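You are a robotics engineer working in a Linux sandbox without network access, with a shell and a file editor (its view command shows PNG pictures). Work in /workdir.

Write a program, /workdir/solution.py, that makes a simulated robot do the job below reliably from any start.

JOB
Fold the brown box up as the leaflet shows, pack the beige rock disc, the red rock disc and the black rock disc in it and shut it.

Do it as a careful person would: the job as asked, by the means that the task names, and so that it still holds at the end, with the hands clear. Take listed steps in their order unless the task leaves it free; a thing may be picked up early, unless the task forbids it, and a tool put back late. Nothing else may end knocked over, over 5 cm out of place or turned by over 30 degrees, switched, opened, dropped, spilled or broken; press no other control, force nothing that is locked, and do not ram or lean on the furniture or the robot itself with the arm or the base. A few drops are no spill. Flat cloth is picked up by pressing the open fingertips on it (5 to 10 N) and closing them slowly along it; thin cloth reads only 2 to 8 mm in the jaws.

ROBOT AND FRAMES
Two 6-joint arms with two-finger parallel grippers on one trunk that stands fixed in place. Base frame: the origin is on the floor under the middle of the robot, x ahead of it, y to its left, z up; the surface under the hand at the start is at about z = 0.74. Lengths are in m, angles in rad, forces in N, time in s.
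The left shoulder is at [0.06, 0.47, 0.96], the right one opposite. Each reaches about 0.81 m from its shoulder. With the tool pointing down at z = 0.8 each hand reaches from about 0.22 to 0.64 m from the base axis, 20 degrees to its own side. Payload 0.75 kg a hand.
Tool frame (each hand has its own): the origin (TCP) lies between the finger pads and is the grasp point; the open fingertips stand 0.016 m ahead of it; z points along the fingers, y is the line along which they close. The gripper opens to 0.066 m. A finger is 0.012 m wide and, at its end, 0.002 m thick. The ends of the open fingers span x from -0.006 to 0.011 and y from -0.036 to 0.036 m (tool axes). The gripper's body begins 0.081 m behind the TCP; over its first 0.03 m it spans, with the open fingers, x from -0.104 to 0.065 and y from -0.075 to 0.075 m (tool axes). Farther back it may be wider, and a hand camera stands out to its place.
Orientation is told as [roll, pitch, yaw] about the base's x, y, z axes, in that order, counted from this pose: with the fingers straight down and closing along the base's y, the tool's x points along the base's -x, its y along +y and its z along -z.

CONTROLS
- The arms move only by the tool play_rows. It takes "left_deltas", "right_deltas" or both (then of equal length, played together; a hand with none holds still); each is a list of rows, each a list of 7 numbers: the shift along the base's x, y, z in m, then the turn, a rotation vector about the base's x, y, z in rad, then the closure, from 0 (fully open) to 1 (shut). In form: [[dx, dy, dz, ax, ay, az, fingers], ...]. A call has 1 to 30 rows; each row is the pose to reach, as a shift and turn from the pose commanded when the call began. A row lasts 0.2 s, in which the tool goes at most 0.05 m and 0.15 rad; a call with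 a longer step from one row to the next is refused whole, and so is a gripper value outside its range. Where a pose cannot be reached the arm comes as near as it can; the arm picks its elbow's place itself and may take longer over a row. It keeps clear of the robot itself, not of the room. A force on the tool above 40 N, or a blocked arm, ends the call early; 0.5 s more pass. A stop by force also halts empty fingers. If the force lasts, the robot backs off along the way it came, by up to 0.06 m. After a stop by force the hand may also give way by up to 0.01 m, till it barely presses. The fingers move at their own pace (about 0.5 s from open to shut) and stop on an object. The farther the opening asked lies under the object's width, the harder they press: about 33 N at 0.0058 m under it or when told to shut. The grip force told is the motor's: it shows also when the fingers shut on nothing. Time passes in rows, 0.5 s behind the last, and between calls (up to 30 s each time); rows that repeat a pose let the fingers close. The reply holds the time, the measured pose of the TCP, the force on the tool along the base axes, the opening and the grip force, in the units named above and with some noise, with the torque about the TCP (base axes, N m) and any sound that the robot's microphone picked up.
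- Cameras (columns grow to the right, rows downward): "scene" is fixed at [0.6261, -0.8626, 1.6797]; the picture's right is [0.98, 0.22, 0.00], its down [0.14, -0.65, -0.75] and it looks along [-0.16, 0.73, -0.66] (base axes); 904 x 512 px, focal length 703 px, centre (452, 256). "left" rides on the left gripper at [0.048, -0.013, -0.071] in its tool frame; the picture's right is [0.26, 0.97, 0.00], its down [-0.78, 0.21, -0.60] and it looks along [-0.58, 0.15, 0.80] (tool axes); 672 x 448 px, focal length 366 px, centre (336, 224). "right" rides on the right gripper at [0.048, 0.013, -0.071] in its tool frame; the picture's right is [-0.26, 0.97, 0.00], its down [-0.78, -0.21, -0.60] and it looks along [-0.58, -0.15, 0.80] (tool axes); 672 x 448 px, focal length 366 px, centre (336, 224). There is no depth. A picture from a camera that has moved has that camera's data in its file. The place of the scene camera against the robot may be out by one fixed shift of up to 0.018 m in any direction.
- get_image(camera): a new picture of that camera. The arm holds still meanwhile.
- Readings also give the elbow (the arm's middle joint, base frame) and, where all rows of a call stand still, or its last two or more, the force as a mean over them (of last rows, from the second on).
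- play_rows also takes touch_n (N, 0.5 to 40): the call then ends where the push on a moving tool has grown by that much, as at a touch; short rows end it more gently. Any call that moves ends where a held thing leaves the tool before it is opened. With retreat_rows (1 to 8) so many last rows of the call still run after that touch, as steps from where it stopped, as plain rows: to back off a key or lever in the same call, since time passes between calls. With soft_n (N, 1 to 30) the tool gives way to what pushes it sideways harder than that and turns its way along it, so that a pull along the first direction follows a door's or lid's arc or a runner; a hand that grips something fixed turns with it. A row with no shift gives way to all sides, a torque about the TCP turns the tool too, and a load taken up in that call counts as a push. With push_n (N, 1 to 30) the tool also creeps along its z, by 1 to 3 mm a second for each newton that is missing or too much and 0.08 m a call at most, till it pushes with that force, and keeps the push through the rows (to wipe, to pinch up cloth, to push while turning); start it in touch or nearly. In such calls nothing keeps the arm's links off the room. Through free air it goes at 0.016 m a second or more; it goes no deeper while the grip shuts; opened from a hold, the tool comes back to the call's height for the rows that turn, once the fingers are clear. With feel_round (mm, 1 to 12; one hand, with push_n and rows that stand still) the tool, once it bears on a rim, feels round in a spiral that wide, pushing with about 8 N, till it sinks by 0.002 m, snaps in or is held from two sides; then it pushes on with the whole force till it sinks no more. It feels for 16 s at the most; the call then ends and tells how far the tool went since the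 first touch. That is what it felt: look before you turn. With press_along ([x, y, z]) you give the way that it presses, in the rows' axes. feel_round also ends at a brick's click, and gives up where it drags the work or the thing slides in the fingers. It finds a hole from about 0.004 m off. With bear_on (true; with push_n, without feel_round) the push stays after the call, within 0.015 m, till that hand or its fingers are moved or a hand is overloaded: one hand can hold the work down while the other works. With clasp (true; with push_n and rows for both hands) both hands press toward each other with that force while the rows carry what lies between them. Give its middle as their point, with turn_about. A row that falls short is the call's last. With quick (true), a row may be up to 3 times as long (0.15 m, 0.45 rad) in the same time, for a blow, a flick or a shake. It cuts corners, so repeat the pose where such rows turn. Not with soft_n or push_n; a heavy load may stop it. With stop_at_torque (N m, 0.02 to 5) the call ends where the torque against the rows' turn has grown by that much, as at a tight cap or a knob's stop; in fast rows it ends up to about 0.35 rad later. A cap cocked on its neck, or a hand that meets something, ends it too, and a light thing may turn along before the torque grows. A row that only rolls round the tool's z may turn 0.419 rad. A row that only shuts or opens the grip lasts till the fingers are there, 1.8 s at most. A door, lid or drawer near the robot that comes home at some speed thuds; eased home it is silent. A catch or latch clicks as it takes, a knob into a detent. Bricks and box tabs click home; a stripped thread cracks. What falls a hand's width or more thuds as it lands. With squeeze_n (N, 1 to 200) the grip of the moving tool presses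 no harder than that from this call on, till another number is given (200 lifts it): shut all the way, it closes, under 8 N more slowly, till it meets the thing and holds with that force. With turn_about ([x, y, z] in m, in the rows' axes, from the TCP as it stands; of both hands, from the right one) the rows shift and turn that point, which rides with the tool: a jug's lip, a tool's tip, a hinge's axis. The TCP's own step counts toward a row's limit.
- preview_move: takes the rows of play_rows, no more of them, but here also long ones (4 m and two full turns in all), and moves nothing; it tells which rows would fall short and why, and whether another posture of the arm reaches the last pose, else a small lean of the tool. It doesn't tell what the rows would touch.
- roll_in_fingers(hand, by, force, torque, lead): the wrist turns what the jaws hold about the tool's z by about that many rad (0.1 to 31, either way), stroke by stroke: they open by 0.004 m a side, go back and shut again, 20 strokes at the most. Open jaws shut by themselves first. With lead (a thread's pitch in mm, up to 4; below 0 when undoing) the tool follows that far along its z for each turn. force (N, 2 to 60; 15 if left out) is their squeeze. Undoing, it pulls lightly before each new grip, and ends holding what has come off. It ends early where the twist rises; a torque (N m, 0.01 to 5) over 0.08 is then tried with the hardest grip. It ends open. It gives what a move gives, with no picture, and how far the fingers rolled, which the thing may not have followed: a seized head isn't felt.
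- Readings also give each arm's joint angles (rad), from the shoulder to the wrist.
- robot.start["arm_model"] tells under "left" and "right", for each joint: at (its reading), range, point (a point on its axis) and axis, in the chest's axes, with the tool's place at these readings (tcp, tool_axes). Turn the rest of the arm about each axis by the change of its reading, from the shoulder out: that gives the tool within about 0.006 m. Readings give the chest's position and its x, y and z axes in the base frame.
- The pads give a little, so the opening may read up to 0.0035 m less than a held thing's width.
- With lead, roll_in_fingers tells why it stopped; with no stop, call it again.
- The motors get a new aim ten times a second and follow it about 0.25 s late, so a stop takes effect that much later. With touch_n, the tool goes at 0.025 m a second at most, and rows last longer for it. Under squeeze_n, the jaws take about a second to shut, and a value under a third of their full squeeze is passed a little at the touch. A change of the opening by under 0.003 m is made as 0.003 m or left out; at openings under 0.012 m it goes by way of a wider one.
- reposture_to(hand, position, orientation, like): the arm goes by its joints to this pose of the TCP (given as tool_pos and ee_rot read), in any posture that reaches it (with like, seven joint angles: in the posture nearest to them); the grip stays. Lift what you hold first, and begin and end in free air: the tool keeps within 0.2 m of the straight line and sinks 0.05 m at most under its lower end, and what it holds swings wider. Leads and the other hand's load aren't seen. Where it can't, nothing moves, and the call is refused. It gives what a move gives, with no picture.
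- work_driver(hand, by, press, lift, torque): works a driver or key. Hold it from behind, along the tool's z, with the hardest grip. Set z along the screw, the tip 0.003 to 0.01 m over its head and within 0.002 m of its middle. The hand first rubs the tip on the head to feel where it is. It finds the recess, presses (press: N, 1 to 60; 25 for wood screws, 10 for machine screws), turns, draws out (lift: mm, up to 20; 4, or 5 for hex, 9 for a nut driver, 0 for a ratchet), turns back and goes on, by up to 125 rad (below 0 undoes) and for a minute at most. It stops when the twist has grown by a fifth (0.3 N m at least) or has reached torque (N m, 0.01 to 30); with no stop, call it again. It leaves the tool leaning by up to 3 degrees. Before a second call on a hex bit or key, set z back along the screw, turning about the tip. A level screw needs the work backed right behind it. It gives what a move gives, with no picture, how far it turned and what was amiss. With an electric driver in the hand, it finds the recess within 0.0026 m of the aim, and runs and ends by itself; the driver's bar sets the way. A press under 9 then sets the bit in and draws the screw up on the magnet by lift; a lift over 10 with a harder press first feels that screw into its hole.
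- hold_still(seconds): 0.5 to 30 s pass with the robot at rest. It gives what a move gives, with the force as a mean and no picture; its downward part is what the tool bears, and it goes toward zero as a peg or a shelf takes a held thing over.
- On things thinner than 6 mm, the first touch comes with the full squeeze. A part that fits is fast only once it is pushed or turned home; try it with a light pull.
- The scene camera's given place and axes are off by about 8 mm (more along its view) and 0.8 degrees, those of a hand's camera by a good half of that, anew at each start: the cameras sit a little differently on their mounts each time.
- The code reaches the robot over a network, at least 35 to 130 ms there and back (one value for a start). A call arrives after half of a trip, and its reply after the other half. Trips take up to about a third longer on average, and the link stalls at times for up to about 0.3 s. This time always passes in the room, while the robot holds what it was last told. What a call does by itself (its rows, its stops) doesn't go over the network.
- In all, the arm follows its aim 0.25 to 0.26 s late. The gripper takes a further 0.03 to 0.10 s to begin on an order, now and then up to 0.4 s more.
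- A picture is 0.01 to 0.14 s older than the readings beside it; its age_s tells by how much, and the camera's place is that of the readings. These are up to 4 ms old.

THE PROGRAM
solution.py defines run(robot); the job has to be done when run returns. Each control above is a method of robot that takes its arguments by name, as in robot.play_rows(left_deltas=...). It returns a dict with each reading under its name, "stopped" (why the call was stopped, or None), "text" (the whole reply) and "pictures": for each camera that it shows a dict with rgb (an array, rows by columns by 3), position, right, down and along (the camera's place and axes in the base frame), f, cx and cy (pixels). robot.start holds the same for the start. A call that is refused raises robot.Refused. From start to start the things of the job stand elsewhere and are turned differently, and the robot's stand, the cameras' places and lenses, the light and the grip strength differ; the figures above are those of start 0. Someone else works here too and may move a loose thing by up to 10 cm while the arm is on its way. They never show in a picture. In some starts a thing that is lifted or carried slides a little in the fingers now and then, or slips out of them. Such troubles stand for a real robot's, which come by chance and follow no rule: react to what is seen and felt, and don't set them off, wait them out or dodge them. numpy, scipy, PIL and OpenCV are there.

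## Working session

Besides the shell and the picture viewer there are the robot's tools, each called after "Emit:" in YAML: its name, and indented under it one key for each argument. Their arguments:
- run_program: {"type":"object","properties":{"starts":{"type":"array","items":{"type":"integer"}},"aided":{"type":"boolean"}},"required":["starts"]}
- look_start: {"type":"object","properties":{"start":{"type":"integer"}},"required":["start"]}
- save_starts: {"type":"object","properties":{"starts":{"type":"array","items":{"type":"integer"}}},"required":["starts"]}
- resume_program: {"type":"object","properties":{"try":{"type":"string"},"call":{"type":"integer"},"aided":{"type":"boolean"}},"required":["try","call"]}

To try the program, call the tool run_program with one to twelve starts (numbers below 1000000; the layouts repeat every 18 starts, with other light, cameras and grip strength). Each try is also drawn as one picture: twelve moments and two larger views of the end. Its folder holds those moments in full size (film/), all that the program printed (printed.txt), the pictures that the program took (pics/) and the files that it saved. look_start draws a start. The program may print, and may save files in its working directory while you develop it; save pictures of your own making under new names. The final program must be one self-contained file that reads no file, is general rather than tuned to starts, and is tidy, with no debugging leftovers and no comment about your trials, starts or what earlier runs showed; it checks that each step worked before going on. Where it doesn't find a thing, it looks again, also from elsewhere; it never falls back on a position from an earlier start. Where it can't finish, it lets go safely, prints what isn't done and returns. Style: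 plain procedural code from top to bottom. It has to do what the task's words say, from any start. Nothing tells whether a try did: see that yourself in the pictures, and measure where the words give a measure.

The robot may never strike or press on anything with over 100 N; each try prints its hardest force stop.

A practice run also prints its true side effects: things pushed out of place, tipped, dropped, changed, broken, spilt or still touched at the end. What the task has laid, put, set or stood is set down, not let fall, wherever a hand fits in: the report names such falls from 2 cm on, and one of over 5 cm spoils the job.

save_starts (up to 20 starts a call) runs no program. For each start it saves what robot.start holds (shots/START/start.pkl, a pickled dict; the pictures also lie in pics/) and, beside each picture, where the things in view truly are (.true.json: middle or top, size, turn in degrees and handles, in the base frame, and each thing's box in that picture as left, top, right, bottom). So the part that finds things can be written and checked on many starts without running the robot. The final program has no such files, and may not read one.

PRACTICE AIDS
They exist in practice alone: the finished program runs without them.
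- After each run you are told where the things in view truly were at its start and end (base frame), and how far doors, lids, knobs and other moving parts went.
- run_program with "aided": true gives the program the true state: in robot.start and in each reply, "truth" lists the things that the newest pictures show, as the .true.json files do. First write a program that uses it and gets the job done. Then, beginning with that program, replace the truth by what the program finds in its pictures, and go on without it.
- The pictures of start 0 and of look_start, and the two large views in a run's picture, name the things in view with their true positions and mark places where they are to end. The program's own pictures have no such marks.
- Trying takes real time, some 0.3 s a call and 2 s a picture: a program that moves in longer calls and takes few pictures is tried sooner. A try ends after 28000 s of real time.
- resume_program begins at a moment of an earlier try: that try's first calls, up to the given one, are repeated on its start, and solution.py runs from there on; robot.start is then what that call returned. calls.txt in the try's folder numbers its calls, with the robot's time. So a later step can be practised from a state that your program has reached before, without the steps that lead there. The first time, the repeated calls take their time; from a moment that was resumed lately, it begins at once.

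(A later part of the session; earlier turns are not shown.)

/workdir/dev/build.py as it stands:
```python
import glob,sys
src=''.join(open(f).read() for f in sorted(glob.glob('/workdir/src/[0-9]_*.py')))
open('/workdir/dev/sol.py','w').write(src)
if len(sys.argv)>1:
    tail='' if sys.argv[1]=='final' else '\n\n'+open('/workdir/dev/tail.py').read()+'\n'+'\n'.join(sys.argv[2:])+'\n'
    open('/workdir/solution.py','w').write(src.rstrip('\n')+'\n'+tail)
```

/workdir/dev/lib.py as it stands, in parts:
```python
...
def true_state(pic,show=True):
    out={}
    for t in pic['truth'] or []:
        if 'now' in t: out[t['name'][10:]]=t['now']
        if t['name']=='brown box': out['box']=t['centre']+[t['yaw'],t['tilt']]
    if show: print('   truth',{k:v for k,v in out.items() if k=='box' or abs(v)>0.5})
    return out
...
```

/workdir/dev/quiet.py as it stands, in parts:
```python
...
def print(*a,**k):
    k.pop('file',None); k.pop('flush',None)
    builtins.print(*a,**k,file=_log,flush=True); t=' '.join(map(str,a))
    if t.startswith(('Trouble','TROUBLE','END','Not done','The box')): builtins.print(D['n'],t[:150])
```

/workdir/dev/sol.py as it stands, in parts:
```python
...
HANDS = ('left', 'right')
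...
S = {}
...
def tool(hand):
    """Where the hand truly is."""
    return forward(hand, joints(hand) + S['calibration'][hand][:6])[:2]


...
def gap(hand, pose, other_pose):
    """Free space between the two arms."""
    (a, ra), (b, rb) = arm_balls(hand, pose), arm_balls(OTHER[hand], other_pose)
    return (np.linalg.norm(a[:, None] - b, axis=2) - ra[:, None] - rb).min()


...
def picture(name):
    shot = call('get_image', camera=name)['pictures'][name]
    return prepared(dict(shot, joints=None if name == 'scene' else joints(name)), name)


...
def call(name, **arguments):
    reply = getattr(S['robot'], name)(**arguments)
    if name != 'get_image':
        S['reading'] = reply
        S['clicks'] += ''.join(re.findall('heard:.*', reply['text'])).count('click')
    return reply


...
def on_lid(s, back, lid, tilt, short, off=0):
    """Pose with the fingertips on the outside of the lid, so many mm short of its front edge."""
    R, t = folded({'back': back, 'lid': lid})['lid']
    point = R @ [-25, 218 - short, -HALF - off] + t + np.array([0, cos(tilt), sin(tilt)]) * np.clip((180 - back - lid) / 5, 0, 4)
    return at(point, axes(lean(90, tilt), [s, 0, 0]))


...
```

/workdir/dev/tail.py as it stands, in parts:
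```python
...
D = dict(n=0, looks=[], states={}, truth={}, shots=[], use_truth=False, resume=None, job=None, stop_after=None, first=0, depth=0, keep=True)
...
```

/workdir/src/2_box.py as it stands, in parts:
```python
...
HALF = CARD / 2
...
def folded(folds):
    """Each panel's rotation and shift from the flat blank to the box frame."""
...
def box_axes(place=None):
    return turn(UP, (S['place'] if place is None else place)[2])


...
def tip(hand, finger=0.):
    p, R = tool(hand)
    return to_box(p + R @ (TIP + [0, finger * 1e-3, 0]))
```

View /workdir/runs/163_start484/film/08_1164s.png

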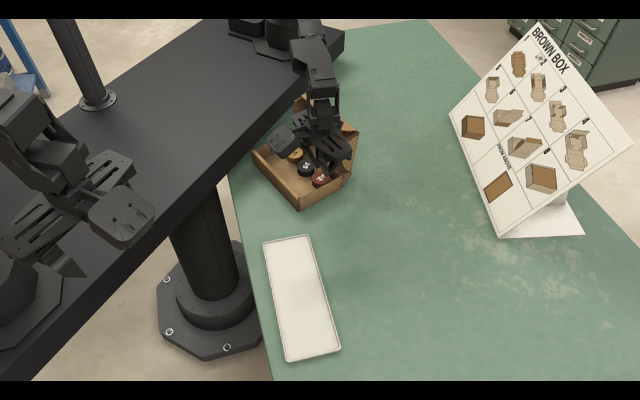

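```bash
cd /workdir; cat src/0_head.py src/1_arm.py src/5_move.py
```

```text
"""Folds the brown mailer box, packs the three rock discs into it and shuts it.

Places on the box are told in its own frame, in mm and degrees: the origin lies on the table under the middle of
the base, X runs to the right side wall and Y toward the lid. A hinge reads 0 when flat and 90 when folded.
Card springs back by about two fifths, so every hinge is bent well past the angle at which it has to stay.
Poses in the base frame are pairs of a position (m) and a rotation matrix.
"""
import re
from itertools import product

import cv2
import numpy as np
from scipy.optimize import least_squares
from scipy.spatial.transform import Rotation

HANDS = ('left', 'right')
OTHER = {'left': 'right', 'right': 'left'}
SIDE = {'left': 1, 'right': -1}
UP = np.array([0., 0., 1.])
TABLE = 0.74
S = {}


class Trouble(Exception):
    """A step did not go as planned."""


# ---------------------------------------------------------------- small geometry

def sin(degrees):
    return np.sin(np.radians(degrees))


def cos(degrees):
    return np.cos(np.radians(degrees))


def unit(v):
    return np.asarray(v, float) / np.linalg.norm(v)


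def turn(axis, angle):
    """Rotation by angle (rad) about a unit axis."""
    K = np.array([[0, -axis[2], axis[1]], [axis[2], 0, -axis[0]], [-axis[1], axis[0], 0]])
    return np.eye(3) + np.sin(angle) * K + (1 - np.cos(angle)) * K @ K


def from_rotvec(w):
    return Rotation.from_rotvec(w).as_matrix()


def to_rotvec(R):
    return Rotation.from_matrix(R).as_rotvec()


def axes(z, y):
    """Tool axes with the fingers along z that close along y."""
    z = unit(z)
    y = unit(np.asarray(y, float) - z * np.dot(y, z))
    return np.c_[np.cross(y, z), y, z]


def heading(azimuth):
    return np.array([cos(azimuth), sin(azimuth), 0])


def lean(azimuth, tilt):
    """Direction of fingers that point down, with their tips swung out toward the azimuth."""
    return heading(azimuth) * sin(tilt) - UP * cos(tilt)


def blend(keys, steps):
    """Straight runs through the key rows, in which no column changes by more than its step."""
    keys = np.array(keys, float)
    rows = [keys[0]]
    for a, b in zip(keys[:-1], keys[1:]):
        n = max(1, int(np.ceil((abs(b - a) / steps).max() - 1e-9)))
        rows += [a + (b - a) * k / n for k in range(1, n + 1)]
    return rows


def between(a, b, step, swing=0.09, least=1):
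    """Poses on the straight way from a (left out) to b."""
    d, w = b[0] - a[0], to_rotvec(b[1] @ a[1].T)
    n = int(max(least, np.ceil(np.linalg.norm(d) / step), np.ceil(np.linalg.norm(w) / swing)))
    return [(a[0] + d * k / n, from_rotvec(w * k / n) @ a[1]) for k in range(1, n + 1)]


def shifted(pose, by):
    return pose[0] + by, pose[1]


# ---------------------------------------------------------------- the arms

DOWN = np.diag([-1., 1., -1.])
TOOL_AT_ZERO = np.array([[0, 0, 1.], [0, 1, 0], [-1, 0, 0]])
JOINT_ZERO = np.array([0, 0, np.pi / 2, 0, 0, 0])
JOINT_RANGE = np.array([[-3.05, 3.05], [-1.815, 1.2217], [0.035, 3.106], [-3.05, 3.05], [-1.8326, 2.199], [-3.05, 3.05]])
JOINT_POINTS = np.array([[0.06, 0.47, 0.912], [0.06, 0.47, 0.96], [0.1196, 0.47, 1.26], [0.3196, 0.47, 1.26],
                         [0.4195, 0.47, 1.26], [0.5242, 0.47, 1.26], [0.6193, 0.47, 1.26]])
FRICTION = np.array([2, 13.5, 5.5, 2.5, 2.5, 2]) * 1e-3     # rad by which each joint trails its command
GIVE = np.array([0, 3, 1.8, 12, 6, 70]) * 1e-3              # rad of sag for each N m of the arm's weight
STIFFNESS = np.array([57, 265, 227, 50, 55, 25.])           # N m / rad
DECK = 0.1786                                               # x up to which the robot's own deck keeps the hands away
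TIP = np.array([0.003, 0, 0.016])
OPEN = 66.
PARK = {'left': (np.array([0.33, 0.38, 1.05]), DOWN), 'right': (np.array([0.33, -0.38, 1.05]), DOWN)}

# The hand as corner points and as balls (x, y, distance behind the fingertips[, radius]).
HULL = np.array([(a * (0.008 + 0.022 * k), b * (0.021 + 0.029 * k), 0.095 * k)
                 for k in np.linspace(0, 1, 9) for a in (1, -1) for b in (1, -1)]
                + [(x, y, d) for d in (0.092, 0.116) for x in (0.018, -0.018) for y in np.linspace(-0.072, 0.072, 5)]
                + [(-0.103, y, d) for y in (-0.024, 0.024) for d in (0.124, 0.15)]
                + [(0.054, y, d) for y in (-0.02, 0.02) for d in (0.094, 0.12)])
BALLS = np.array([(0, b * y, d, r) for b in (1, -1) for y, d, r in ((0.033, 0.003, 0.004), (0.036, 0.03, 0.013))]
                 + [(x, y, 0.062, 0.015) for y in (0.04, -0.04) for x in (-0.013, 0.013)]
                 + [(x, y, 0.11, 0.018) for x in (-0.012, 0.012) for y in (-0.06, -0.02, 0.02, 0.06)]
                 + [(-0.085, 0, 0.135, 0.036), (-0.05, 0, 0.15, 0.025), (0.05, 0, 0.1, 0.022), (0, 0, 0.15, 0.036),
                    (0, 0, 0.18, 0.04), (0, 0, 0.216, 0.045)])


def forward(hand, q):
    """TCP position and axes, and a point on and the direction of each joint's axis."""
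    s = SIDE[hand]
    home = JOINT_POINTS * [1, s, 1]
    R, t, points, directions = np.eye(3), np.zeros(3), [], []
    for point, axis, angle in zip(home, ([0, 0, -s], [0, 1, 0], [0, 1, 0], [-s, 0, 0], [0, 1, 0], [-s, 0, 0]),
                                  q - JOINT_ZERO):
        points.append(R @ point + t)
        directions.append(R @ axis)
        Q = turn(directions[-1], angle)
        R, t = Q @ R, Q @ (t - points[-1]) + points[-1]
    return R @ home[6] + t, R @ TOOL_AT_ZERO, np.array(points), np.array(directions)


def inverse(hand, pose):
    """Joint angles for a TCP pose, and the least reserve to a limit (below 0: out of reach)."""
    s = SIDE[hand]
    upper, fore, offset = 0.30586, 0.2999, np.arctan2(0.0596, 0.3)
    wrist = pose[0] - 0.1998 * pose[1][:, 2] - JOINT_POINTS[1] * [1, s, 1]
    azimuth, span = np.arctan2(wrist[1], wrist[0]), np.linalg.norm(wrist)
    d = np.clip(span, 0.05, upper + fore - 1e-4)
    shoulder = (np.pi / 2 - np.arctan2(wrist[2], np.hypot(*wrist[:2])) - offset
                - np.arccos((upper ** 2 + d ** 2 - fore ** 2) / (2 * upper * d)))
    elbow = np.pi + offset - np.arccos((upper ** 2 + fore ** 2 - d ** 2) / (2 * upper * fore))
    M = (turn(UP, azimuth) @ turn([0, 1, 0], shoulder + elbow - np.pi / 2)).T @ pose[1] @ TOOL_AT_ZERO.T
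    q = np.array([-s * azimuth, shoulder, elbow, -s * np.arctan2(M[1, 0], -M[2, 0]),
                  np.arccos(np.clip(M[0, 0], -1, 1)), -s * np.arctan2(M[0, 1], M[0, 2])])
    return q, min((q - JOINT_RANGE[:, 0]).min(), (JOINT_RANGE[:, 1] - q).min(), (upper + fore - span) * 10)


def sag(hand, q):
    """How far the arm's weight bends each joint."""
    _, R, P, A = forward(hand, q)
    masses = ((1, 0.79, 0.3 * P[1] + 0.7 * P[2]), (2, 0.32, 0.45 * P[2] + 0.55 * P[3]), (3, 0.41, (P[3] + P[4]) / 2),
              (4, 0.115, P[4] + 0.047 * R[:, 2]), (5, 0.6, P[4] + 0.11 * R[:, 2] - 0.01 * R[:, 0]))
    torque = np.zeros(6)
    for j, mass, centre in masses:
        torque[:j + 1] += (np.cross(centre - P[:j + 1], -9.81 * mass * UP) * A[:j + 1]).sum(1)
    return torque * GIVE


def joints(hand):
    return np.array(S['reading'][hand + '_joint angles'])[[0, 1, 3, 4, 5, 6]]


def tool(hand):
    """Where the hand truly is."""
    return forward(hand, joints(hand) + S['calibration'][hand][:6])[:2]


def opening(hand):
    return S['reading'][hand + '_grip_width'] * 1e3


def on_hand(pose, points):
    return pose[0] + np.c_[points[:, :2], TIP[2] - points[:, 2]] @ pose[1].T


def arm_balls(hand, pose):
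    P = forward(hand, inverse(hand, pose)[0])[2]
    forearm = P[4] + (P[2] - P[4]) * np.array([[0.25], [0.5], [0.75], [1]])
    return np.vstack([on_hand(pose, BALLS), forearm]), np.r_[BALLS[:, 3], [0.04] * 4]


def gap(hand, pose, other_pose):
    """Free space between the two arms."""
    (a, ra), (b, rb) = arm_balls(hand, pose), arm_balls(OTHER[hand], other_pose)
    return (np.linalg.norm(a[:, None] - b, axis=2) - ra[:, None] - rb).min()


def reserves(hand, pose):
    """Distance of a pose from the joint limits, the stretched wrist and the robot's own deck; 1 is plenty."""
    q, limit = inverse(hand, pose)
    P = on_hand(pose, HULL)
    off_deck = np.maximum(np.maximum(0.780 - P[:, 2], P[:, 2] - 0.837), 0)
    return limit / 0.06, (q[4] - 0.12) / 0.15, (2.7 - abs(q[3])) / 0.3, (P[:, 0] + 5 * off_deck - DECK).min() / 0.02


def room(hand, pose):
    return min(*reserves(hand, pose), 0.3 + gap(hand, pose, S['aim'][OTHER[hand]]) / 0.025)


# ---------------------------------------------------------------- moving

def call(name, **arguments):
    reply = getattr(S['robot'], name)(**arguments)
    if name != 'get_image':
        S['reading'] = reply
        S['clicks'] += ''.join(re.findall('heard:.*', reply['text'])).count('click')
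    return reply


def row(pose, width=None, push=None, finger=0.):
    """A pose with the jaws' opening (mm) and a push (N; downward, or a vector in the box frame) of a fingertip."""
    return pose[0], pose[1], width, -UP * push if np.isscalar(push) else push, finger


def command_for(hand, pose, push=None, finger=0.):
    """What to command so that the soft, sticking joints really take a pose and push there."""
    q, limit = inverse(hand, pose)
    if limit < 0 or abs(q - inverse(hand, S['aim'][hand])[0]).max() > 1.2:
        raise Trouble(f'a pose is out of the {hand} arm\'s reach')
    bent = q.copy()
    if push is not None:
        p, R, points, directions = forward(hand, q)
        bent += np.cross(directions, p + R @ (TIP + [0, finger * 1e-3, 0]) - points) @ box_axes() @ push / STIFFNESS
    S['sense'][hand] = np.clip(S['sense'][hand] + (bent - S['bent'][hand]) / 0.003, -1, 1)
    S['bent'][hand], S['aim'][hand] = bent, pose
    return forward(hand, bent - S['calibration'][hand][:6] - sag(hand, q) + S['bias'][hand] + FRICTION * S['sense'][hand])[:2]


def take_stock(hand):
    """Plans on from where the hand is."""
    S['aim'][hand], S['bent'][hand] = tool(hand), joints(hand) + S['calibration'][hand][:6]


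def lose_commands():
    """Any stop sets the commanded poses of both hands to where they are."""
    for hand in HANDS:
        S['command'][hand] = forward(hand, joints(hand) - sag(hand, joints(hand)))[:2]
        S['adrift'].add(hand)


def closure(hand):
    return float(np.clip(1 - S['width'][hand] / OPEN, 0, 1))


def anchor(hand):
    """After a stop the commanded pose is known only roughly; this sets it anew. The hand has to be in free air."""
    p, R = S['command'][hand]
    call('reposture_to', hand=hand, position=p.tolist(), orientation=Rotation.from_matrix(R @ DOWN).as_euler('xyz').tolist(),
         like=np.insert(inverse(hand, (p, R))[0], 2, 0).tolist())
    S['adrift'].discard(hand)


def drive(paths, squeeze=None):
    """Plays a list of poses or rows for each hand, together."""
    plan, options = [{} for _ in range(max(map(len, paths.values())))], {'squeeze_n': squeeze} if squeeze else {}
    for hand, path in paths.items():
        for k, goals in enumerate(plan):
            p, R, width, push, finger = (*path[min(k, len(path) - 1)], None, None, 0.)[:5]
            S['width'][hand] = S['width'][hand] if width is None else width
            goals[hand] = command_for(hand, (p, R), push, finger), closure(hand)
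    while plan:
        rows, reached, last = {hand: [] for hand in plan[0]}, [], dict(S['command'])
        for k, goals in enumerate(plan):
            n = max(len(between(last[hand], goals[hand][0], 0.048, 0.145)) for hand in rows)
            reached += [k] * (n - 1) + [k + 1]
            for hand, (goal, fingers) in goals.items():
                rows[hand] += [(pose, fingers) for pose in between(last[hand], goal, 1, 10, n)]
                last[hand] = goal
        reply = call('play_rows', **options, **{hand + '_deltas': [
            [*(p - S['command'][hand][0]).tolist(), *to_rotvec(R @ S['command'][hand][1].T).tolist(), fingers]
            for (p, R), fingers in rows[hand][:30]] for hand in rows})
        options, played = {}, min(len(reached), 30)
        if reply['stopped']:
            kept = {hand: (S['command'][hand], closure(hand)) for hand in HANDS}
            lose_commands()
            if 'left the tool' not in reply['stopped']:
                raise Trouble(reply['stopped'])
            played = int(re.search(r'row (\d+)', reply['stopped']).group(1))
            plan = [{**kept, **goals} for goals in plan[reached[played - 1]:] or plan[-1:] * 2]
        elif 'out of reach' in reply['text']:
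            lose_commands()
            raise Trouble('an arm fell short')
        else:
            S['command'].update({hand: rows[hand][played - 1][0] for hand in rows})
            plan = plan[reached[played - 1]:]


def move(hand, pose, step=12, width=None):
    """Goes straight to a pose, so many mm in a row."""
    drive({hand: [row(p, width) for p in between(S['aim'][hand], pose, step * 1e-3) + [pose]]})


def raised(pose, high):
    return np.r_[pose[0][:2], max(pose[0][2], TABLE + high * 1e-3)], pose[1]


def route(hand, pose, high):
    """The way to a pose: up to a height (mm), across as the joints go, and down."""
    a, b = raised(S['aim'][hand], high), raised(pose, high)
    qa, qb = inverse(hand, a)[0], inverse(hand, b)[0]
    n = int(max(np.linalg.norm(b[0] - a[0]) / 0.04, abs(qb - qa).max() / 0.14)) + 1
    across = [raised(forward(hand, qa + (qb - qa) * k / n)[:2], (a[0][2] + (b[0][2] - a[0][2]) * k / n - TABLE) * 1e3)
              for k in range(1, n)]
    return between(S['aim'][hand], a, 0.03) + across + [b] + between(b, pose, 0.025) + [pose]


def reachable_route(hand, pose, high):
    """The way to a pose, lowered where the arm would not reach so high."""
    return max((route(hand, pose, max(high - less, min(high, 100))) for less in range(0, 101, 20)),
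               key=lambda path: min(0.03, *(inverse(hand, p)[1] for p in path)))


def joint_error(hand):
    return np.clip(inverse(hand, S['aim'][hand])[0] - S['calibration'][hand][:6] - joints(hand), -0.02, 0.02)


def learn(hand, error):
    S['bias'][hand] = np.clip(S['bias'][hand] + error, -0.018, 0.018)


def travel(hand, pose, width=None, high=90):
    """Takes the empty hand to a pose in free air, and learns from how well it got there."""
    if hand in S['adrift']:
        move(hand, raised(S['aim'][hand], high), 25)
        anchor(hand)
    learn(hand, -0.3 * S['bias'][hand])
    drive({hand: [row(p, width if k > 2 else None) for k, p in enumerate(reachable_route(hand, pose, high))]}, 200)
    learn(hand, 0.5 * joint_error(hand))


def trim(hand):
    """Takes out what is left of the error of a hand that touches nothing."""
    for _ in range(3):
        if np.linalg.norm(tool(hand)[0] - S['aim'][hand][0]) < 0.0012:
            break
        error, sense = joint_error(hand), S['sense'][hand]
        S['sense'][hand] = np.where(abs(error) > 0.002, np.sign(error), sense)
        learn(hand, 0.7 * np.where(S['sense'][hand] * sense > 0, error, 0.5 * error))
        drive({hand: [S['aim'][hand]] * 2})


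def choose(hand, options, poses, cost=lambda *option: 0):
    """The option whose poses leave the arm the most room."""
    rated = []
    for option in options:
        path = poses(*option)
        q = np.array([inverse(hand, pose)[0] for pose in path])
        least = min(min(room(hand, pose) for pose in path), 1) - 2 * (abs(np.diff(q, axis=0)) > 2).any()
        if least >= 0:
            rated.append((3 * least - cost(*option) - 0.05 * abs(q[:, 5]).max(), option))
    if not rated:
        raise Trouble(f'the {hand} arm has no room to work here')
    return max(rated)[1]


def press(hand, pose, force, finger=0.):
    drive({hand: between(S['aim'][hand], pose, 0.004) + [row(pose, None, force * k, finger) for k in (0.3, 0.6, 1, 1)]})


def grip(hand, force):
    """Shuts the jaws where they are; returns what they read."""
    drive({hand: [row(S['aim'][hand], 0)] * 4}, force)
    return opening(hand)


def lift(hand, by=80, width=None):
    """Stops pushing, opens the jaws if a width is given, and goes up."""
    pose = S['aim'][hand]
    release = [pose] * 2 + [row(pose, width)] * (0 if width is None else 3)
    drive({hand: release + between(pose, shifted(pose, UP * by * 1e-3), 0.016)})


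def park(hand):
    """Takes an empty hand away from the box."""
    if S['aim'][hand][0][2] < TABLE + 0.05:
        lift(hand)
    if np.linalg.norm(S['aim'][hand][0] - PARK[hand][0]) > 0.03 or hand in S['adrift']:
        travel(hand, PARK[hand], OPEN, box_height() + 45)


def wait(seconds):
    call('hold_still', seconds=seconds)
```

```bash
cd /workdir; cat dev/tail.py; awk '$2>960 && $2<1180' runs/163_start484/calls.txt | tr '\n' ';' | sed 's/ s play_rows//g'; echo; ls runs/163_start484/pics | tail -40 | tr '\n' ' '
```

```text
# ================= development tail =================
import pickle, copy, time, traceback, os
np.set_printoptions(precision=1, suppress=True, linewidth=230)
D = dict(n=0, looks=[], states={}, truth={}, shots=[], use_truth=False, resume=None, job=None, stop_after=None, first=0, depth=0, keep=True)
TRUE_NAMES = {'left side': 'left', 'right side': 'right', 'front wall': 'front', 'wall top': 'top', 'inner wall': 'inner',
              'back wall': 'back', 'lid flap': 'flap', 'left lid wing': 'left wing', 'right lid wing': 'right wing'}
_call, _look, _run = call, look, run


def call(name, **arguments):
    D['n'] += 1
    try:
        reply = _call(name, **arguments)
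    except S['robot'].Refused:
        D['n'] -= 1
        raise
    if name == 'get_image':
        for t in reply.get('truth') or []:
            D['truth'][t['name'] if t['name'] != 'rock disc' else 'disc %d' % len(D['truth'])] = t
        c = arguments['camera']; shot = reply['pictures'][c]
        D['shots'].append(dict({k: v for k, v in shot.items() if k != 'rgb'}, name=c, joints=None if c == 'scene' else joints(c),
                               png=cv2.imencode('.png', shot['rgb'])[1]))
    else:
        extra = [l for l in reply['text'].split('\n') if not l.startswith(('t:', 'left_', 'right_', 'chest', 'left joints', 'right joints', 'stops so far', 'stopped in'))]
        if reply['stopped'] or extra:
            print('      >>', D['n'], name, reply['stopped'], extra)
    return reply


def true_state():
    T = D['truth']
    folds = {TRUE_NAMES.get(k[10:], k[10:]): t['now'] for k, t in T.items() if 'now' in t and k.startswith('brown box ')}
    pairs = [(p, T[n].get('pivot', T[n]['centre'])[:2]) for n, p in (('brown box', (0, 0)), ('brown box right side', (.0965, 0)), ('brown box left side', (-.0965, 0)),
             ('brown box front wall', (0, -.0615)), ('brown box back wall', (0, .0615))) if n in T]
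    if len(pairs) < 3:
        return None, folds
    A, B = (np.array(v) for v in zip(*pairs)); a, b = A - A.mean(0), B - B.mean(0)
    y = np.arctan2((a[:, 0] * b[:, 1] - a[:, 1] * b[:, 0]).sum(), (a * b).sum())
    return np.r_[B.mean(0) - turn(UP, y)[:2, :2] @ A.mean(0), y], folds


def snapshot():
    return copy.deepcopy({k: ({a: b for a, b in v.items() if a not in ('pictures', 'truth')} if k == 'reading' else v) for k, v in S.items() if k != 'robot'})


def look(expected={}, *a, **k):
    before = snapshot(); D['truth'], D['shots'] = {}, []; t = time.process_time(); trouble = None
    try:
        _look(expected, *a, **k)
    except Trouble as e:
        trouble = e
    for c in ('scene', 'left') if D['use_truth'] else ():
        if not any(s['name'] == c for s in D['shots']):
            picture(c)
    place, folds = true_state()
    if D['keep']:
        D['looks'].append(dict(n=D['n'], by=sys_name(), state=before, expected=dict(expected), shots=D['shots'], place=place, folds=folds,
                               discs=[t['centre'] for k, t in D['truth'].items() if k.startswith('disc ') and 'tray' not in k]))
    old = D.setdefault('folds', {}); shown = {n: '%.0f' % v + ('(%+.0f)' % (S['folds'][n] - v) if abs(S['folds'][n] - v) > 2.5 else '') for n, v in folds.items()
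                                              if abs(v - old.get(n, 0)) > 1.5 or (abs(S['folds'][n] - v) > 8 and not D['use_truth'])}
    old.update({n: folds[n] for n in shown})
    k3 = np.array([1e3, 1e3, 57.3])
    print('    %d look' % D['n'], 'moved', (S['place'] if place is None or not D['use_truth'] else place) * k3 - before['place'] * k3,
          *(() if place is None or D['use_truth'] else ('err', (S['place'] - place) * k3)),
          ', '.join(n + ' ' + v for n, v in shown.items()) if folds else {n: round(S['folds'][n]) for n in expected}, 'cpu %.1f' % (time.process_time() - t), *[f for f in [D.pop('fits', [1])] if min(f) < 0.9])
    if D['use_truth']:
        S['folds'].update(folds)
        S['place'] = S['place'] if place is None else place
    elif trouble:
        raise trouble


def sys_name():
    return traceback.extract_stack()[-3].name


def traced(f):
    def g(*a, **k):
        if f.__name__ not in ('drive',):
            D['states'][D['n']] = D['states'].get(D['n']) or snapshot()
        print('%d t=%.0f %s%s' % (D['n'], S['reading'].get('t', 0), f.__name__, tuple(np.round(x * [1, 1, 57.3 if f.__name__ in ('carry', 'drag') else 1], 3).tolist() if isinstance(x, np.ndarray) else x for x in a if not callable(x))), flush=True)
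        return f(*a, **k)
    return g


for _n in D.get('traced', 'overlook drag hold carry bite_side crease_side roll_ear tuck_ear raise_front roll_front click_front take_front raise_lid take_wing tuck_wing roll_flap pack_disc withdraw'.split()):
    globals()[_n] = traced(globals()[_n])
STEPS = tuple((t, traced(f), *x) for t, f, *x in STEPS)


def note(hand, tag=''):
    w = opening(hand)
    print('      .', D['n'], tag, hand, tip(hand, w / 2), tip(hand, -w / 2), 'w %.1f' % w, 'F', np.array(S['reading'][hand + '_ft_force']) @ box_axes(),
          'err', (tool(hand)[0] - S['aim'][hand][0]) @ box_axes() * 1e3)


_grip, _press, _begin, _calibrate = grip, press, begin, calibrate


def grip(hand, force):
    w = _grip(hand, force); print('      grip %s %.1f' % (hand, w), (tool(hand)[0] - S['aim'][hand][0]) @ box_axes() * 1e3); return w


def calibrate(pics):
    D['looks'].append(dict(n=D['n'], by='calibrate', state=snapshot(), shots=D['shots']))
    _calibrate(pics); place, _ = true_state()
    print('calibrated', {h: np.degrees(S['calibration'][h][:6]) for h in HANDS}, S['place'] * [1e3, 1e3, 57.3], '' if place is None else (S['place'] - place) * [1e3, 1e3, 57.3])


_spot, _measure = spot_disc, measure


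def spot_disc(pic, colour):
    foot = _spot(pic, colour); T = [np.array(t['centre']) for k, t in D['truth'].items() if k.startswith('disc ') and 'tray' not in k and 'leaflet' not in k]
    print('      spot', colour, pic['name'], None if foot is None else (foot * 1e3, to_box(foot), min(((foot - t)[:2] * 1e3 for t in T[::-1]), key=np.linalg.norm, default=None)))
    return foot


def measure(*a):
    out = _measure(*a); D.setdefault('fits', []).append(round(float(out[0]), 2)); return out


def begin(robot):
    if not D['resume']:
        return _begin(robot)
    folder, D['n'] = D['resume']
    S.update(pickle.load(open('/workdir/runs/%s/states.pkl' % folder, 'rb'))[D['n']], robot=robot)


def run(robot):
    global STEPS
    STEPS = STEPS[D['first']:D['stop_after']]
    try:
        if D['job']:
            begin(robot); D['job']()
        else:
            _run(robot)
    except Trouble as e:
        print('TROUBLE', e)
    except Exception:
        traceback.print_exc(file=__import__('sys').stdout)
    D['states'][D['n']] = snapshot()
    print('END calls', D['n'], 't', S['reading'].get('t'))
    pickle.dump(D['states'], open('states.pkl', 'wb')); pickle.dump(D['looks'], open('looks.pkl', 'wb'))
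458 961.2;459 961.3 s get_image;460 963.1;461 964.5;462 966.7;463 970.3;464 970.4 s get_image;465 970.5 s get_image;466 972.0;467 974.4;468 977.1;469 979.3;470 979.4 s get_image;471 979.7 s get_image;472 979.8 s get_image;473 983.5;474 984.5;475 985.4;476 986.4;477 988.6;478 992.3;479 993.9;480 1000.5;481 1006.1;482 1007.9;483 1010.5;484 1014.3;485 1016.4;486 1017.5 s hold_still;487 1018.7;488 1019.9;489 1021.9;490 1022.9;491 1023.7 s reposture_to;492 1027.9;493 1029.9;494 1031.3;495 1032.1 s reposture_to;496 1035.6;497 1039.2;498 1039.3 s get_image;499 1039.4 s get_image;500 1073.0;501 1076.9;502 1077.8;503 1078.8;504 1079.9;505 1082.1;506 1085.7;507 1087.5;508 1094.2;509 1099.2;510 1100.9;511 1103.5;512 1107.3;513 1109.3;514 1110.4 s hold_still;515 1111.6;516 1112.8;517 1114.6;518 1116.0;519 1116.8 s reposture_to;520 1121.0;521 1123.0;522 1124.6;523 1125.4 s reposture_to;524 1128.6;525 1132.3;526 1132.4 s get_image;527 1132.5 s get_image;528 1150.3 s get_image;529 1154.7;530 1156.3;531 1157.9;532 1160.5;533 1163.3;534 1163.4 s get_image;535 1163.5 s get_image;536 1164.0 s get_image;537 1170.2;538 1173.8;539 1174.8;540 1175.8;541 1176.8;542 1179.0;
565_scene.json 565_scene.png 566_left.json 566_left.png 567_scene.json 567_scene.png 573_scene.json 573_scene.png 574_left.json 574_left.png 575_scene.json 575_scene.png 603_scene.json 603_scene.png 604_left.json 604_left.png 629_scene.json 629_scene.png 630_left.json 630_left.png 631_scene.json 631_scene.png 637_scene.json 637_scene.png 638_left.json 638_left.png 639_scene.json 639_scene.png 665_scene.json 665_scene.png 666_left.json 666_left.png 667_scene.json 667_scene.png 673_scene.json 673_scene.png 674_left.json 674_left.png 675_scene.json 675_scene.png 
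```

```bash
cd /workdir; cat > dev/x12.py <<'EOF'
def job():
    robot=S['robot']
    def state(who):
        D['truth']={}
        for c in ('scene','left','right'): picture(c)
        pl,f=true_state(); F=D.setdefault('F',{}); F.update(f)
        if pl is not None: S['place']=pl
        R,t=folded(F)['flap']; e=(R@[0,252.5,-HALF]+t)[1:]
        print(D['n'],who,S['place']*[1e3,1e3,57.3],{k:round(v) for k,v in F.items() if k in ('back','lid','flap','left wing','right wing','left','right','left back ear','right back ear')},'edge',e,*[x for h in HANDS for x in (h[0],tip(h),(np.array(S['reading'][h+'_ft_force'])@box_axes()).round())],'gap %.1f'%(1e3*gap('left',tool('left'),tool('right'))))
    state('start')
    last=on_lid(1,90,61,-40,24)[0]
    for a,short in ((64,22.5),(67,21),(70,20),(73,20),(77,20)):
        p=on_lid(1,90,a,-40,short)[0]; d=p-last; last=p
        r=call('play_rows',left_deltas=[[*(d*k).tolist(),0,0,0,1-50/66] for k in (0.5,1,1)])
        state(a)
        if r['stopped']: break
D['job']=job
EOF
python3 dev/build.py dev "$(cat dev/x12.py)"; cat src/2_box.py
```

```text
# ---------------------------------------------------------------- the box

CARD = 2.6
HALF = CARD / 2


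def make_panels():
    """For each panel of the flat blank: its parent, a point on its hinge, the hinge's axis and its outline."""
    def mirrored(half):
        return half + [(-x, y) for x, y in half[::-1]]

    panels = {
        'base': (None, (0, 0), (1, 0), mirrored([(96.5, -61.5), (96.5, 61.5)])),
        'front': ('base', (0, -61.5), (-1, 0), mirrored([(97.8, -104.7), (97.8, -64), (96.5, -61.5)])),
        'top': ('front', (0, -104.7), (-1, 0), mirrored([(94.5, -111.4), (94.5, -104.7)])),
        'inner': ('top', (0, -111.4), (-1, 0),
                  mirrored([(36.5, -153), (37.5, -155.6), (69, -155.6), (70, -152.9), (92.3, -152.9), (94.5, -111.4)])),
        'back': ('base', (0, 61.5), (1, 0), mirrored([(96.5, 61.5), (96.5, 104.7)])),
        'lid': ('back', (0, 104.7), (1, 0), mirrored([(92.6, 104.7), (92.6, 218.1)])),
        'flap': ('lid', (0, 218), (1, 0), mirrored([(86.8, 218.1), (75.6, 252.5)]))}
    for side, s in (('right', 1), ('left', -1)):
        for name, parent, point, axis, outline in (
                (side, 'base', (s * 96.5, 0), (0, -s), [(96.5, -58.3), (139.8, -58.3), (139.8, 58.3), (96.5, 58.3)]),
                (side + ' front ear', side, (0, -58.3), (-1, 0),
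                 [(99.6, -114), (128, -114), (138, -94.5), (138, -58.3), (99.6, -58.3)]),
                (side + ' back ear', side, (0, 58.3), (1, 0),
                 [(99.4, 58.3), (138, 58.3), (138, 89), (127.7, 108.7), (99.4, 108.7)]),
                (side + ' wing', 'lid', (s * 92, 0), (0, -s),
                 [(92.6, 110.9), (99, 112.2), (106, 117), (113, 124.5), (120, 135), (126.9, 148.8), (126.9, 197.7),
                  (92.6, 211.4)])):
            panels[name] = (parent, point, axis, [(s * x, y) for x, y in outline][::s])
    return {name: (parent, np.r_[point, 0.], np.r_[axis, 0.], np.array(outline, float))
            for name, (parent, point, axis, outline) in panels.items()}


PANELS = make_panels()
NAMES = list(PANELS)
HINGES = NAMES[1:]
SLOTS = [np.array([(s * x, y) for x, y in ((35, -57.2), (35, -52.8), (71.5, -52.8), (71.5, -57.2))][::s]) for s in (1, -1)]


def folded(folds):
    """Each panel's rotation and shift from the flat blank to the box frame."""
    frames = {'base': (np.eye(3), UP * HALF)}
    for name, (parent, point, axis, _) in PANELS.items():
        if parent:
            (R, t), Q = frames[parent], turn(axis, np.radians(folds.get(name, 0)))
            frames[name] = (R @ Q, t + R @ (point - Q @ point))
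    return frames


def box_axes(place=None):
    return turn(UP, (S['place'] if place is None else place)[2])


def from_box(points, place=None):
    place = S['place'] if place is None else place
    return np.asarray(points, float) @ box_axes(place).T * 1e-3 + [place[0], place[1], TABLE]


def to_box(points):
    return (points - from_box([0, 0, 0])) @ box_axes() * 1e3


def at(point, R, finger=0.):
    """Hand pose with a fingertip, so far along the tool's y, on a point of the box frame; R in the box's axes."""
    R = box_axes() @ R
    return from_box(point) - R @ (TIP + [0, finger * 1e-3, 0]), R


def on_panel(name, folds, point, z, y):
    """Like at(), with the point and the tool's axes told on the flat blank and carried along with a panel."""
    R, t = folded(folds)[name]
    return at(R @ point + t, axes(R @ z, R @ y))


def tip(hand, finger=0.):
    p, R = tool(hand)
    return to_box(p + R @ (TIP + [0, finger * 1e-3, 0]))
```

Emit:
resume_program:
  try: "163_start484"
  call: 484
  aided: true

```text
start 484: the program ran to its end; ended at 1021 s after 19 calls; force stops 1, the hardest at 42 N; side effects: disc box lid is still touched; disc box flap is still touched; picture: runs/164_start484/film.png
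truly, at the start (base frame, m): brown box middle [0.324, 0.105, 0.741], turned -54.0 degrees; rock disc middle [0.413, -0.121, 0.753], turned -152.0 degrees; brown box inside top [0.325, 0.106, 0.743], turned -54.0 degrees; rock disc middle [0.467, -0.179, 0.753], turned -137.0 degrees; rock disc middle [0.521, -0.238, 0.753], turned -122.0 degrees; brown box back wall middle [0.391, 0.154, 0.741], turned to -0.0 degrees (shut 90.0, open 0.0); brown box lid middle [0.455, 0.199, 0.741], turned to -0.0 degrees (shut 90.0, open 0.0); brown box left back ear middle [0.322, 0.249, 0.741], turned to 0.0 degrees (shut 90.0, open 0.0); brown box right back ear middle [0.46, 0.058, 0.741], turned to 0.0 degrees (shut 90.0, open 0.0); brown box left lid wing middle [0.394, 0.288, 0.741], turned to 0.0 degrees (shut 90.0, open 0.0); brown box left side middle [0.255, 0.201, 0.741], turned to 0.0 degrees (shut 90.0, open 0.0); brown box right lid wing middle [0.52, 0.114, 0.741], turned to 0.0 degrees (shut 90.0, open 0.0); brown box right side middle [0.393, 0.009, 0.741], turned to 0.0 degrees (shut 90.0, open 0.0); brown box lid flap middle [0.514, 0.243, 0.741], turned to 0.0 degrees (shut 90.0, open 0.0); brown box front wall middle [0.257, 0.056, 0.741], turned to -0.0 degrees (shut 90.0, open 0.0); brown box wall top middle [0.236, 0.041, 0.741], turned to -0.0 degrees (shut 90.0, open 0.0)
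truly, at the end (base frame, m): brown box middle [0.296, 0.066, 0.741], turned -24.0 degrees; rock disc middle [0.26, 0.112, 0.752], turned 175.0 degrees; brown box inside top [0.297, 0.068, 0.743], turned -24.0 degrees; rock disc middle [0.357, 0.07, 0.752], turned -104.0 degrees; rock disc middle [0.305, 0.084, 0.752], turned -82.0 degrees; brown box lid middle [0.305, 0.086, 0.825], turned to 45.1 degrees (shut 90.0, open 0.0); brown box lid flap middle [0.289, 0.05, 0.847], turned to 137.3 degrees (shut 90.0, open 0.0); brown box wall top middle [0.273, 0.012, 0.785], turned to 88.0 degrees (shut 90.0, open 0.0); brown box right lid wing middle [0.384, 0.037, 0.815], turned to 91.4 degrees (shut 90.0, open 0.0); brown box inner wall middle [0.274, 0.016, 0.764], turned to 91.0 degrees (shut 90.0, open 0.0); brown box front wall middle [0.272, 0.009, 0.763], turned to 89.3 degrees (shut 90.0, open 0.0); brown box right side middle [0.385, 0.027, 0.763], turned to 89.1 degrees (shut 90.0, open 0.0); brown box left lid wing middle [0.214, 0.112, 0.815], turned to 82.5 degrees (shut 90.0, open 0.0); brown box back wall middle [0.321, 0.123, 0.763], turned to 89.9 degrees (shut 90.0, open 0.0); brown box right back ear middle [0.386, 0.091, 0.763], turned to 89.5 degrees (shut 90.0, open 0.0); brown box left back ear middle [0.254, 0.148, 0.763], turned to 89.6 degrees (shut 90.0, open 0.0)
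truly, parts that move: brown box back wall turns from 90 (shut) to 0 (open) degrees: -0 at the start, -0.2 to 89.9 on the way, 89.9 at the end; brown box lid turns from 90 (shut) to 0 (open) degrees: -0 at the start, -0 to 65.4 on the way, 45.1 at the end; brown box left back ear turns from 90 (shut) to 0 (open) degrees: 0 at the start, -54.7 to 152.7 on the way, 89.6 at the end; brown box right back ear turns from 90 (shut) to 0 (open) degrees: 0 at the start, -51.5 to 152.5 on the way, 89.5 at the end; brown box left lid wing turns from 90 (shut) to 0 (open) degrees: 0 at the start, 0 to 132.3 on the way, 82.5 at the end; brown box left side turns from 90 (shut) to 0 (open) degrees: 0 at the start, 0 to 155.1 on the way, 91.6 at the end; brown box right lid wing turns from 90 (shut) to 0 (open) degrees: 0 at the start, -0.8 to 117.1 on the way, 91.4 at the end; brown box right side turns from 90 (shut) to 0 (open) degrees: 0 at the start, 0 to 154.9 on the way, 89.1 at the end
3 start [294.3  73.  -24.5] {'lid': 47, 'flap': 122, 'right wing': 91, 'right': 89, 'left wing': 86, 'back': 88, 'right back ear': 89, 'left back ear': 90} edge [-26.4  91.2] l [-14.6  16.5  99.7] [-2.  4. 16.] r [ 48.9 -32.2  48.1] [ -0. -10.  -2.] gap 13.1
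7 64 [294.3  73.  -24.5] {'lid': 47, 'flap': 124, 'right wing': 91, 'right': 89, 'left wing': 86, 'back': 88, 'right back ear': 89, 'left back ear': 90} edge [-25.7  90.6] l [-14.6  15.9  99.4] [-8. 10. 24.] r [ 48.9 -31.6  48.2] [  1. -11.  -2.] gap 12.9
11 67 [294.5  72.4 -24.3] {'lid': 46, 'flap': 126, 'right wing': 91, 'right': 89, 'left wing': 85, 'back': 89, 'right back ear': 90, 'left back ear': 90} edge [-24.9  90.1] l [-14.1  15.2  99.5] [-12.  12.  30.] r [ 48.3 -31.3  48.2] [ 1. -9. -0.] gap 12.2
15 70 [295.4  69.2 -23.7] {'lid': 46, 'flap': 134, 'right wing': 91, 'right': 89, 'left wing': 84, 'back': 90, 'right back ear': 90, 'left back ear': 90} edge [-20.9  89.4] l [-14.5  14.9  99.7] [-13.  16.  33.] r [ 47.8 -27.4  49.3] [  0. -10.  -2.] gap 9.8
      >> 16 play_rows stopped in row 3 (left hand): the force on the tool passed its limit at 42 N (the readings are from after the stop); the commanded pose is now the measured one []
19 73 [296.4  66.3 -23.4] {'lid': 45, 'flap': 137, 'right wing': 91, 'right': 89, 'left wing': 82, 'back': 90, 'right back ear': 90, 'left back ear': 90} edge [-18.5  90.1] l [-13.8  14.3  99.7] [0. 1. 2.] r [ 45.5 -25.7  49.1] [ 0. -3.  1.] gap 6.5
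END calls 19 t 1020.7
```

```bash
cd /workdir; ls runs/164_start484/pics | tr '\n' ' '; python3 - <<'EOF'
import cv2,glob,numpy as np
fs=sorted(glob.glob('/workdir/runs/164_start484/pics/*.png'))
print(fs[:8])
g=lambda c:[f for f in fs if c in f.split('/')[-1]]
s=cv2.imread(g('scene')[1]); l=cv2.imread(g('left')[1]); r=cv2.imread(g('right')[1])
s=cv2.resize(s[60:310,280:616],None,fx=4,fy=4,interpolation=cv2.INTER_CUBIC)
cv2.imwrite('/tmp/v1.png',np.vstack([s,np.hstack([l,r])]))
EOF
```

```text
542_scene.json 542_scene.png 543_left.json 543_left.png 544_right.json 544_right.png 546_scene.json 546_scene.png 547_left.json 547_left.png 548_right.json 548_right.png 550_scene.json 550_scene.png 551_left.json 551_left.png 552_right.json 552_right.png 554_scene.json 554_scene.png 555_left.json 555_left.png 556_right.json 556_right.png 558_scene.json 558_scene.png 559_left.json 559_left.png 560_right.json 560_right.png ['/workdir/runs/164_start484/pics/542_scene.png', '/workdir/runs/164_start484/pics/543_left.png', '/workdir/runs/164_start484/pics/544_right.png', '/workdir/runs/164_start484/pics/546_scene.png', '/workdir/runs/164_start484/pics/547_left.png', '/workdir/runs/164_start484/pics/548_right.png', '/workdir/runs/164_start484/pics/550_scene.png', '/workdir/runs/164_start484/pics/551_left.png']
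```

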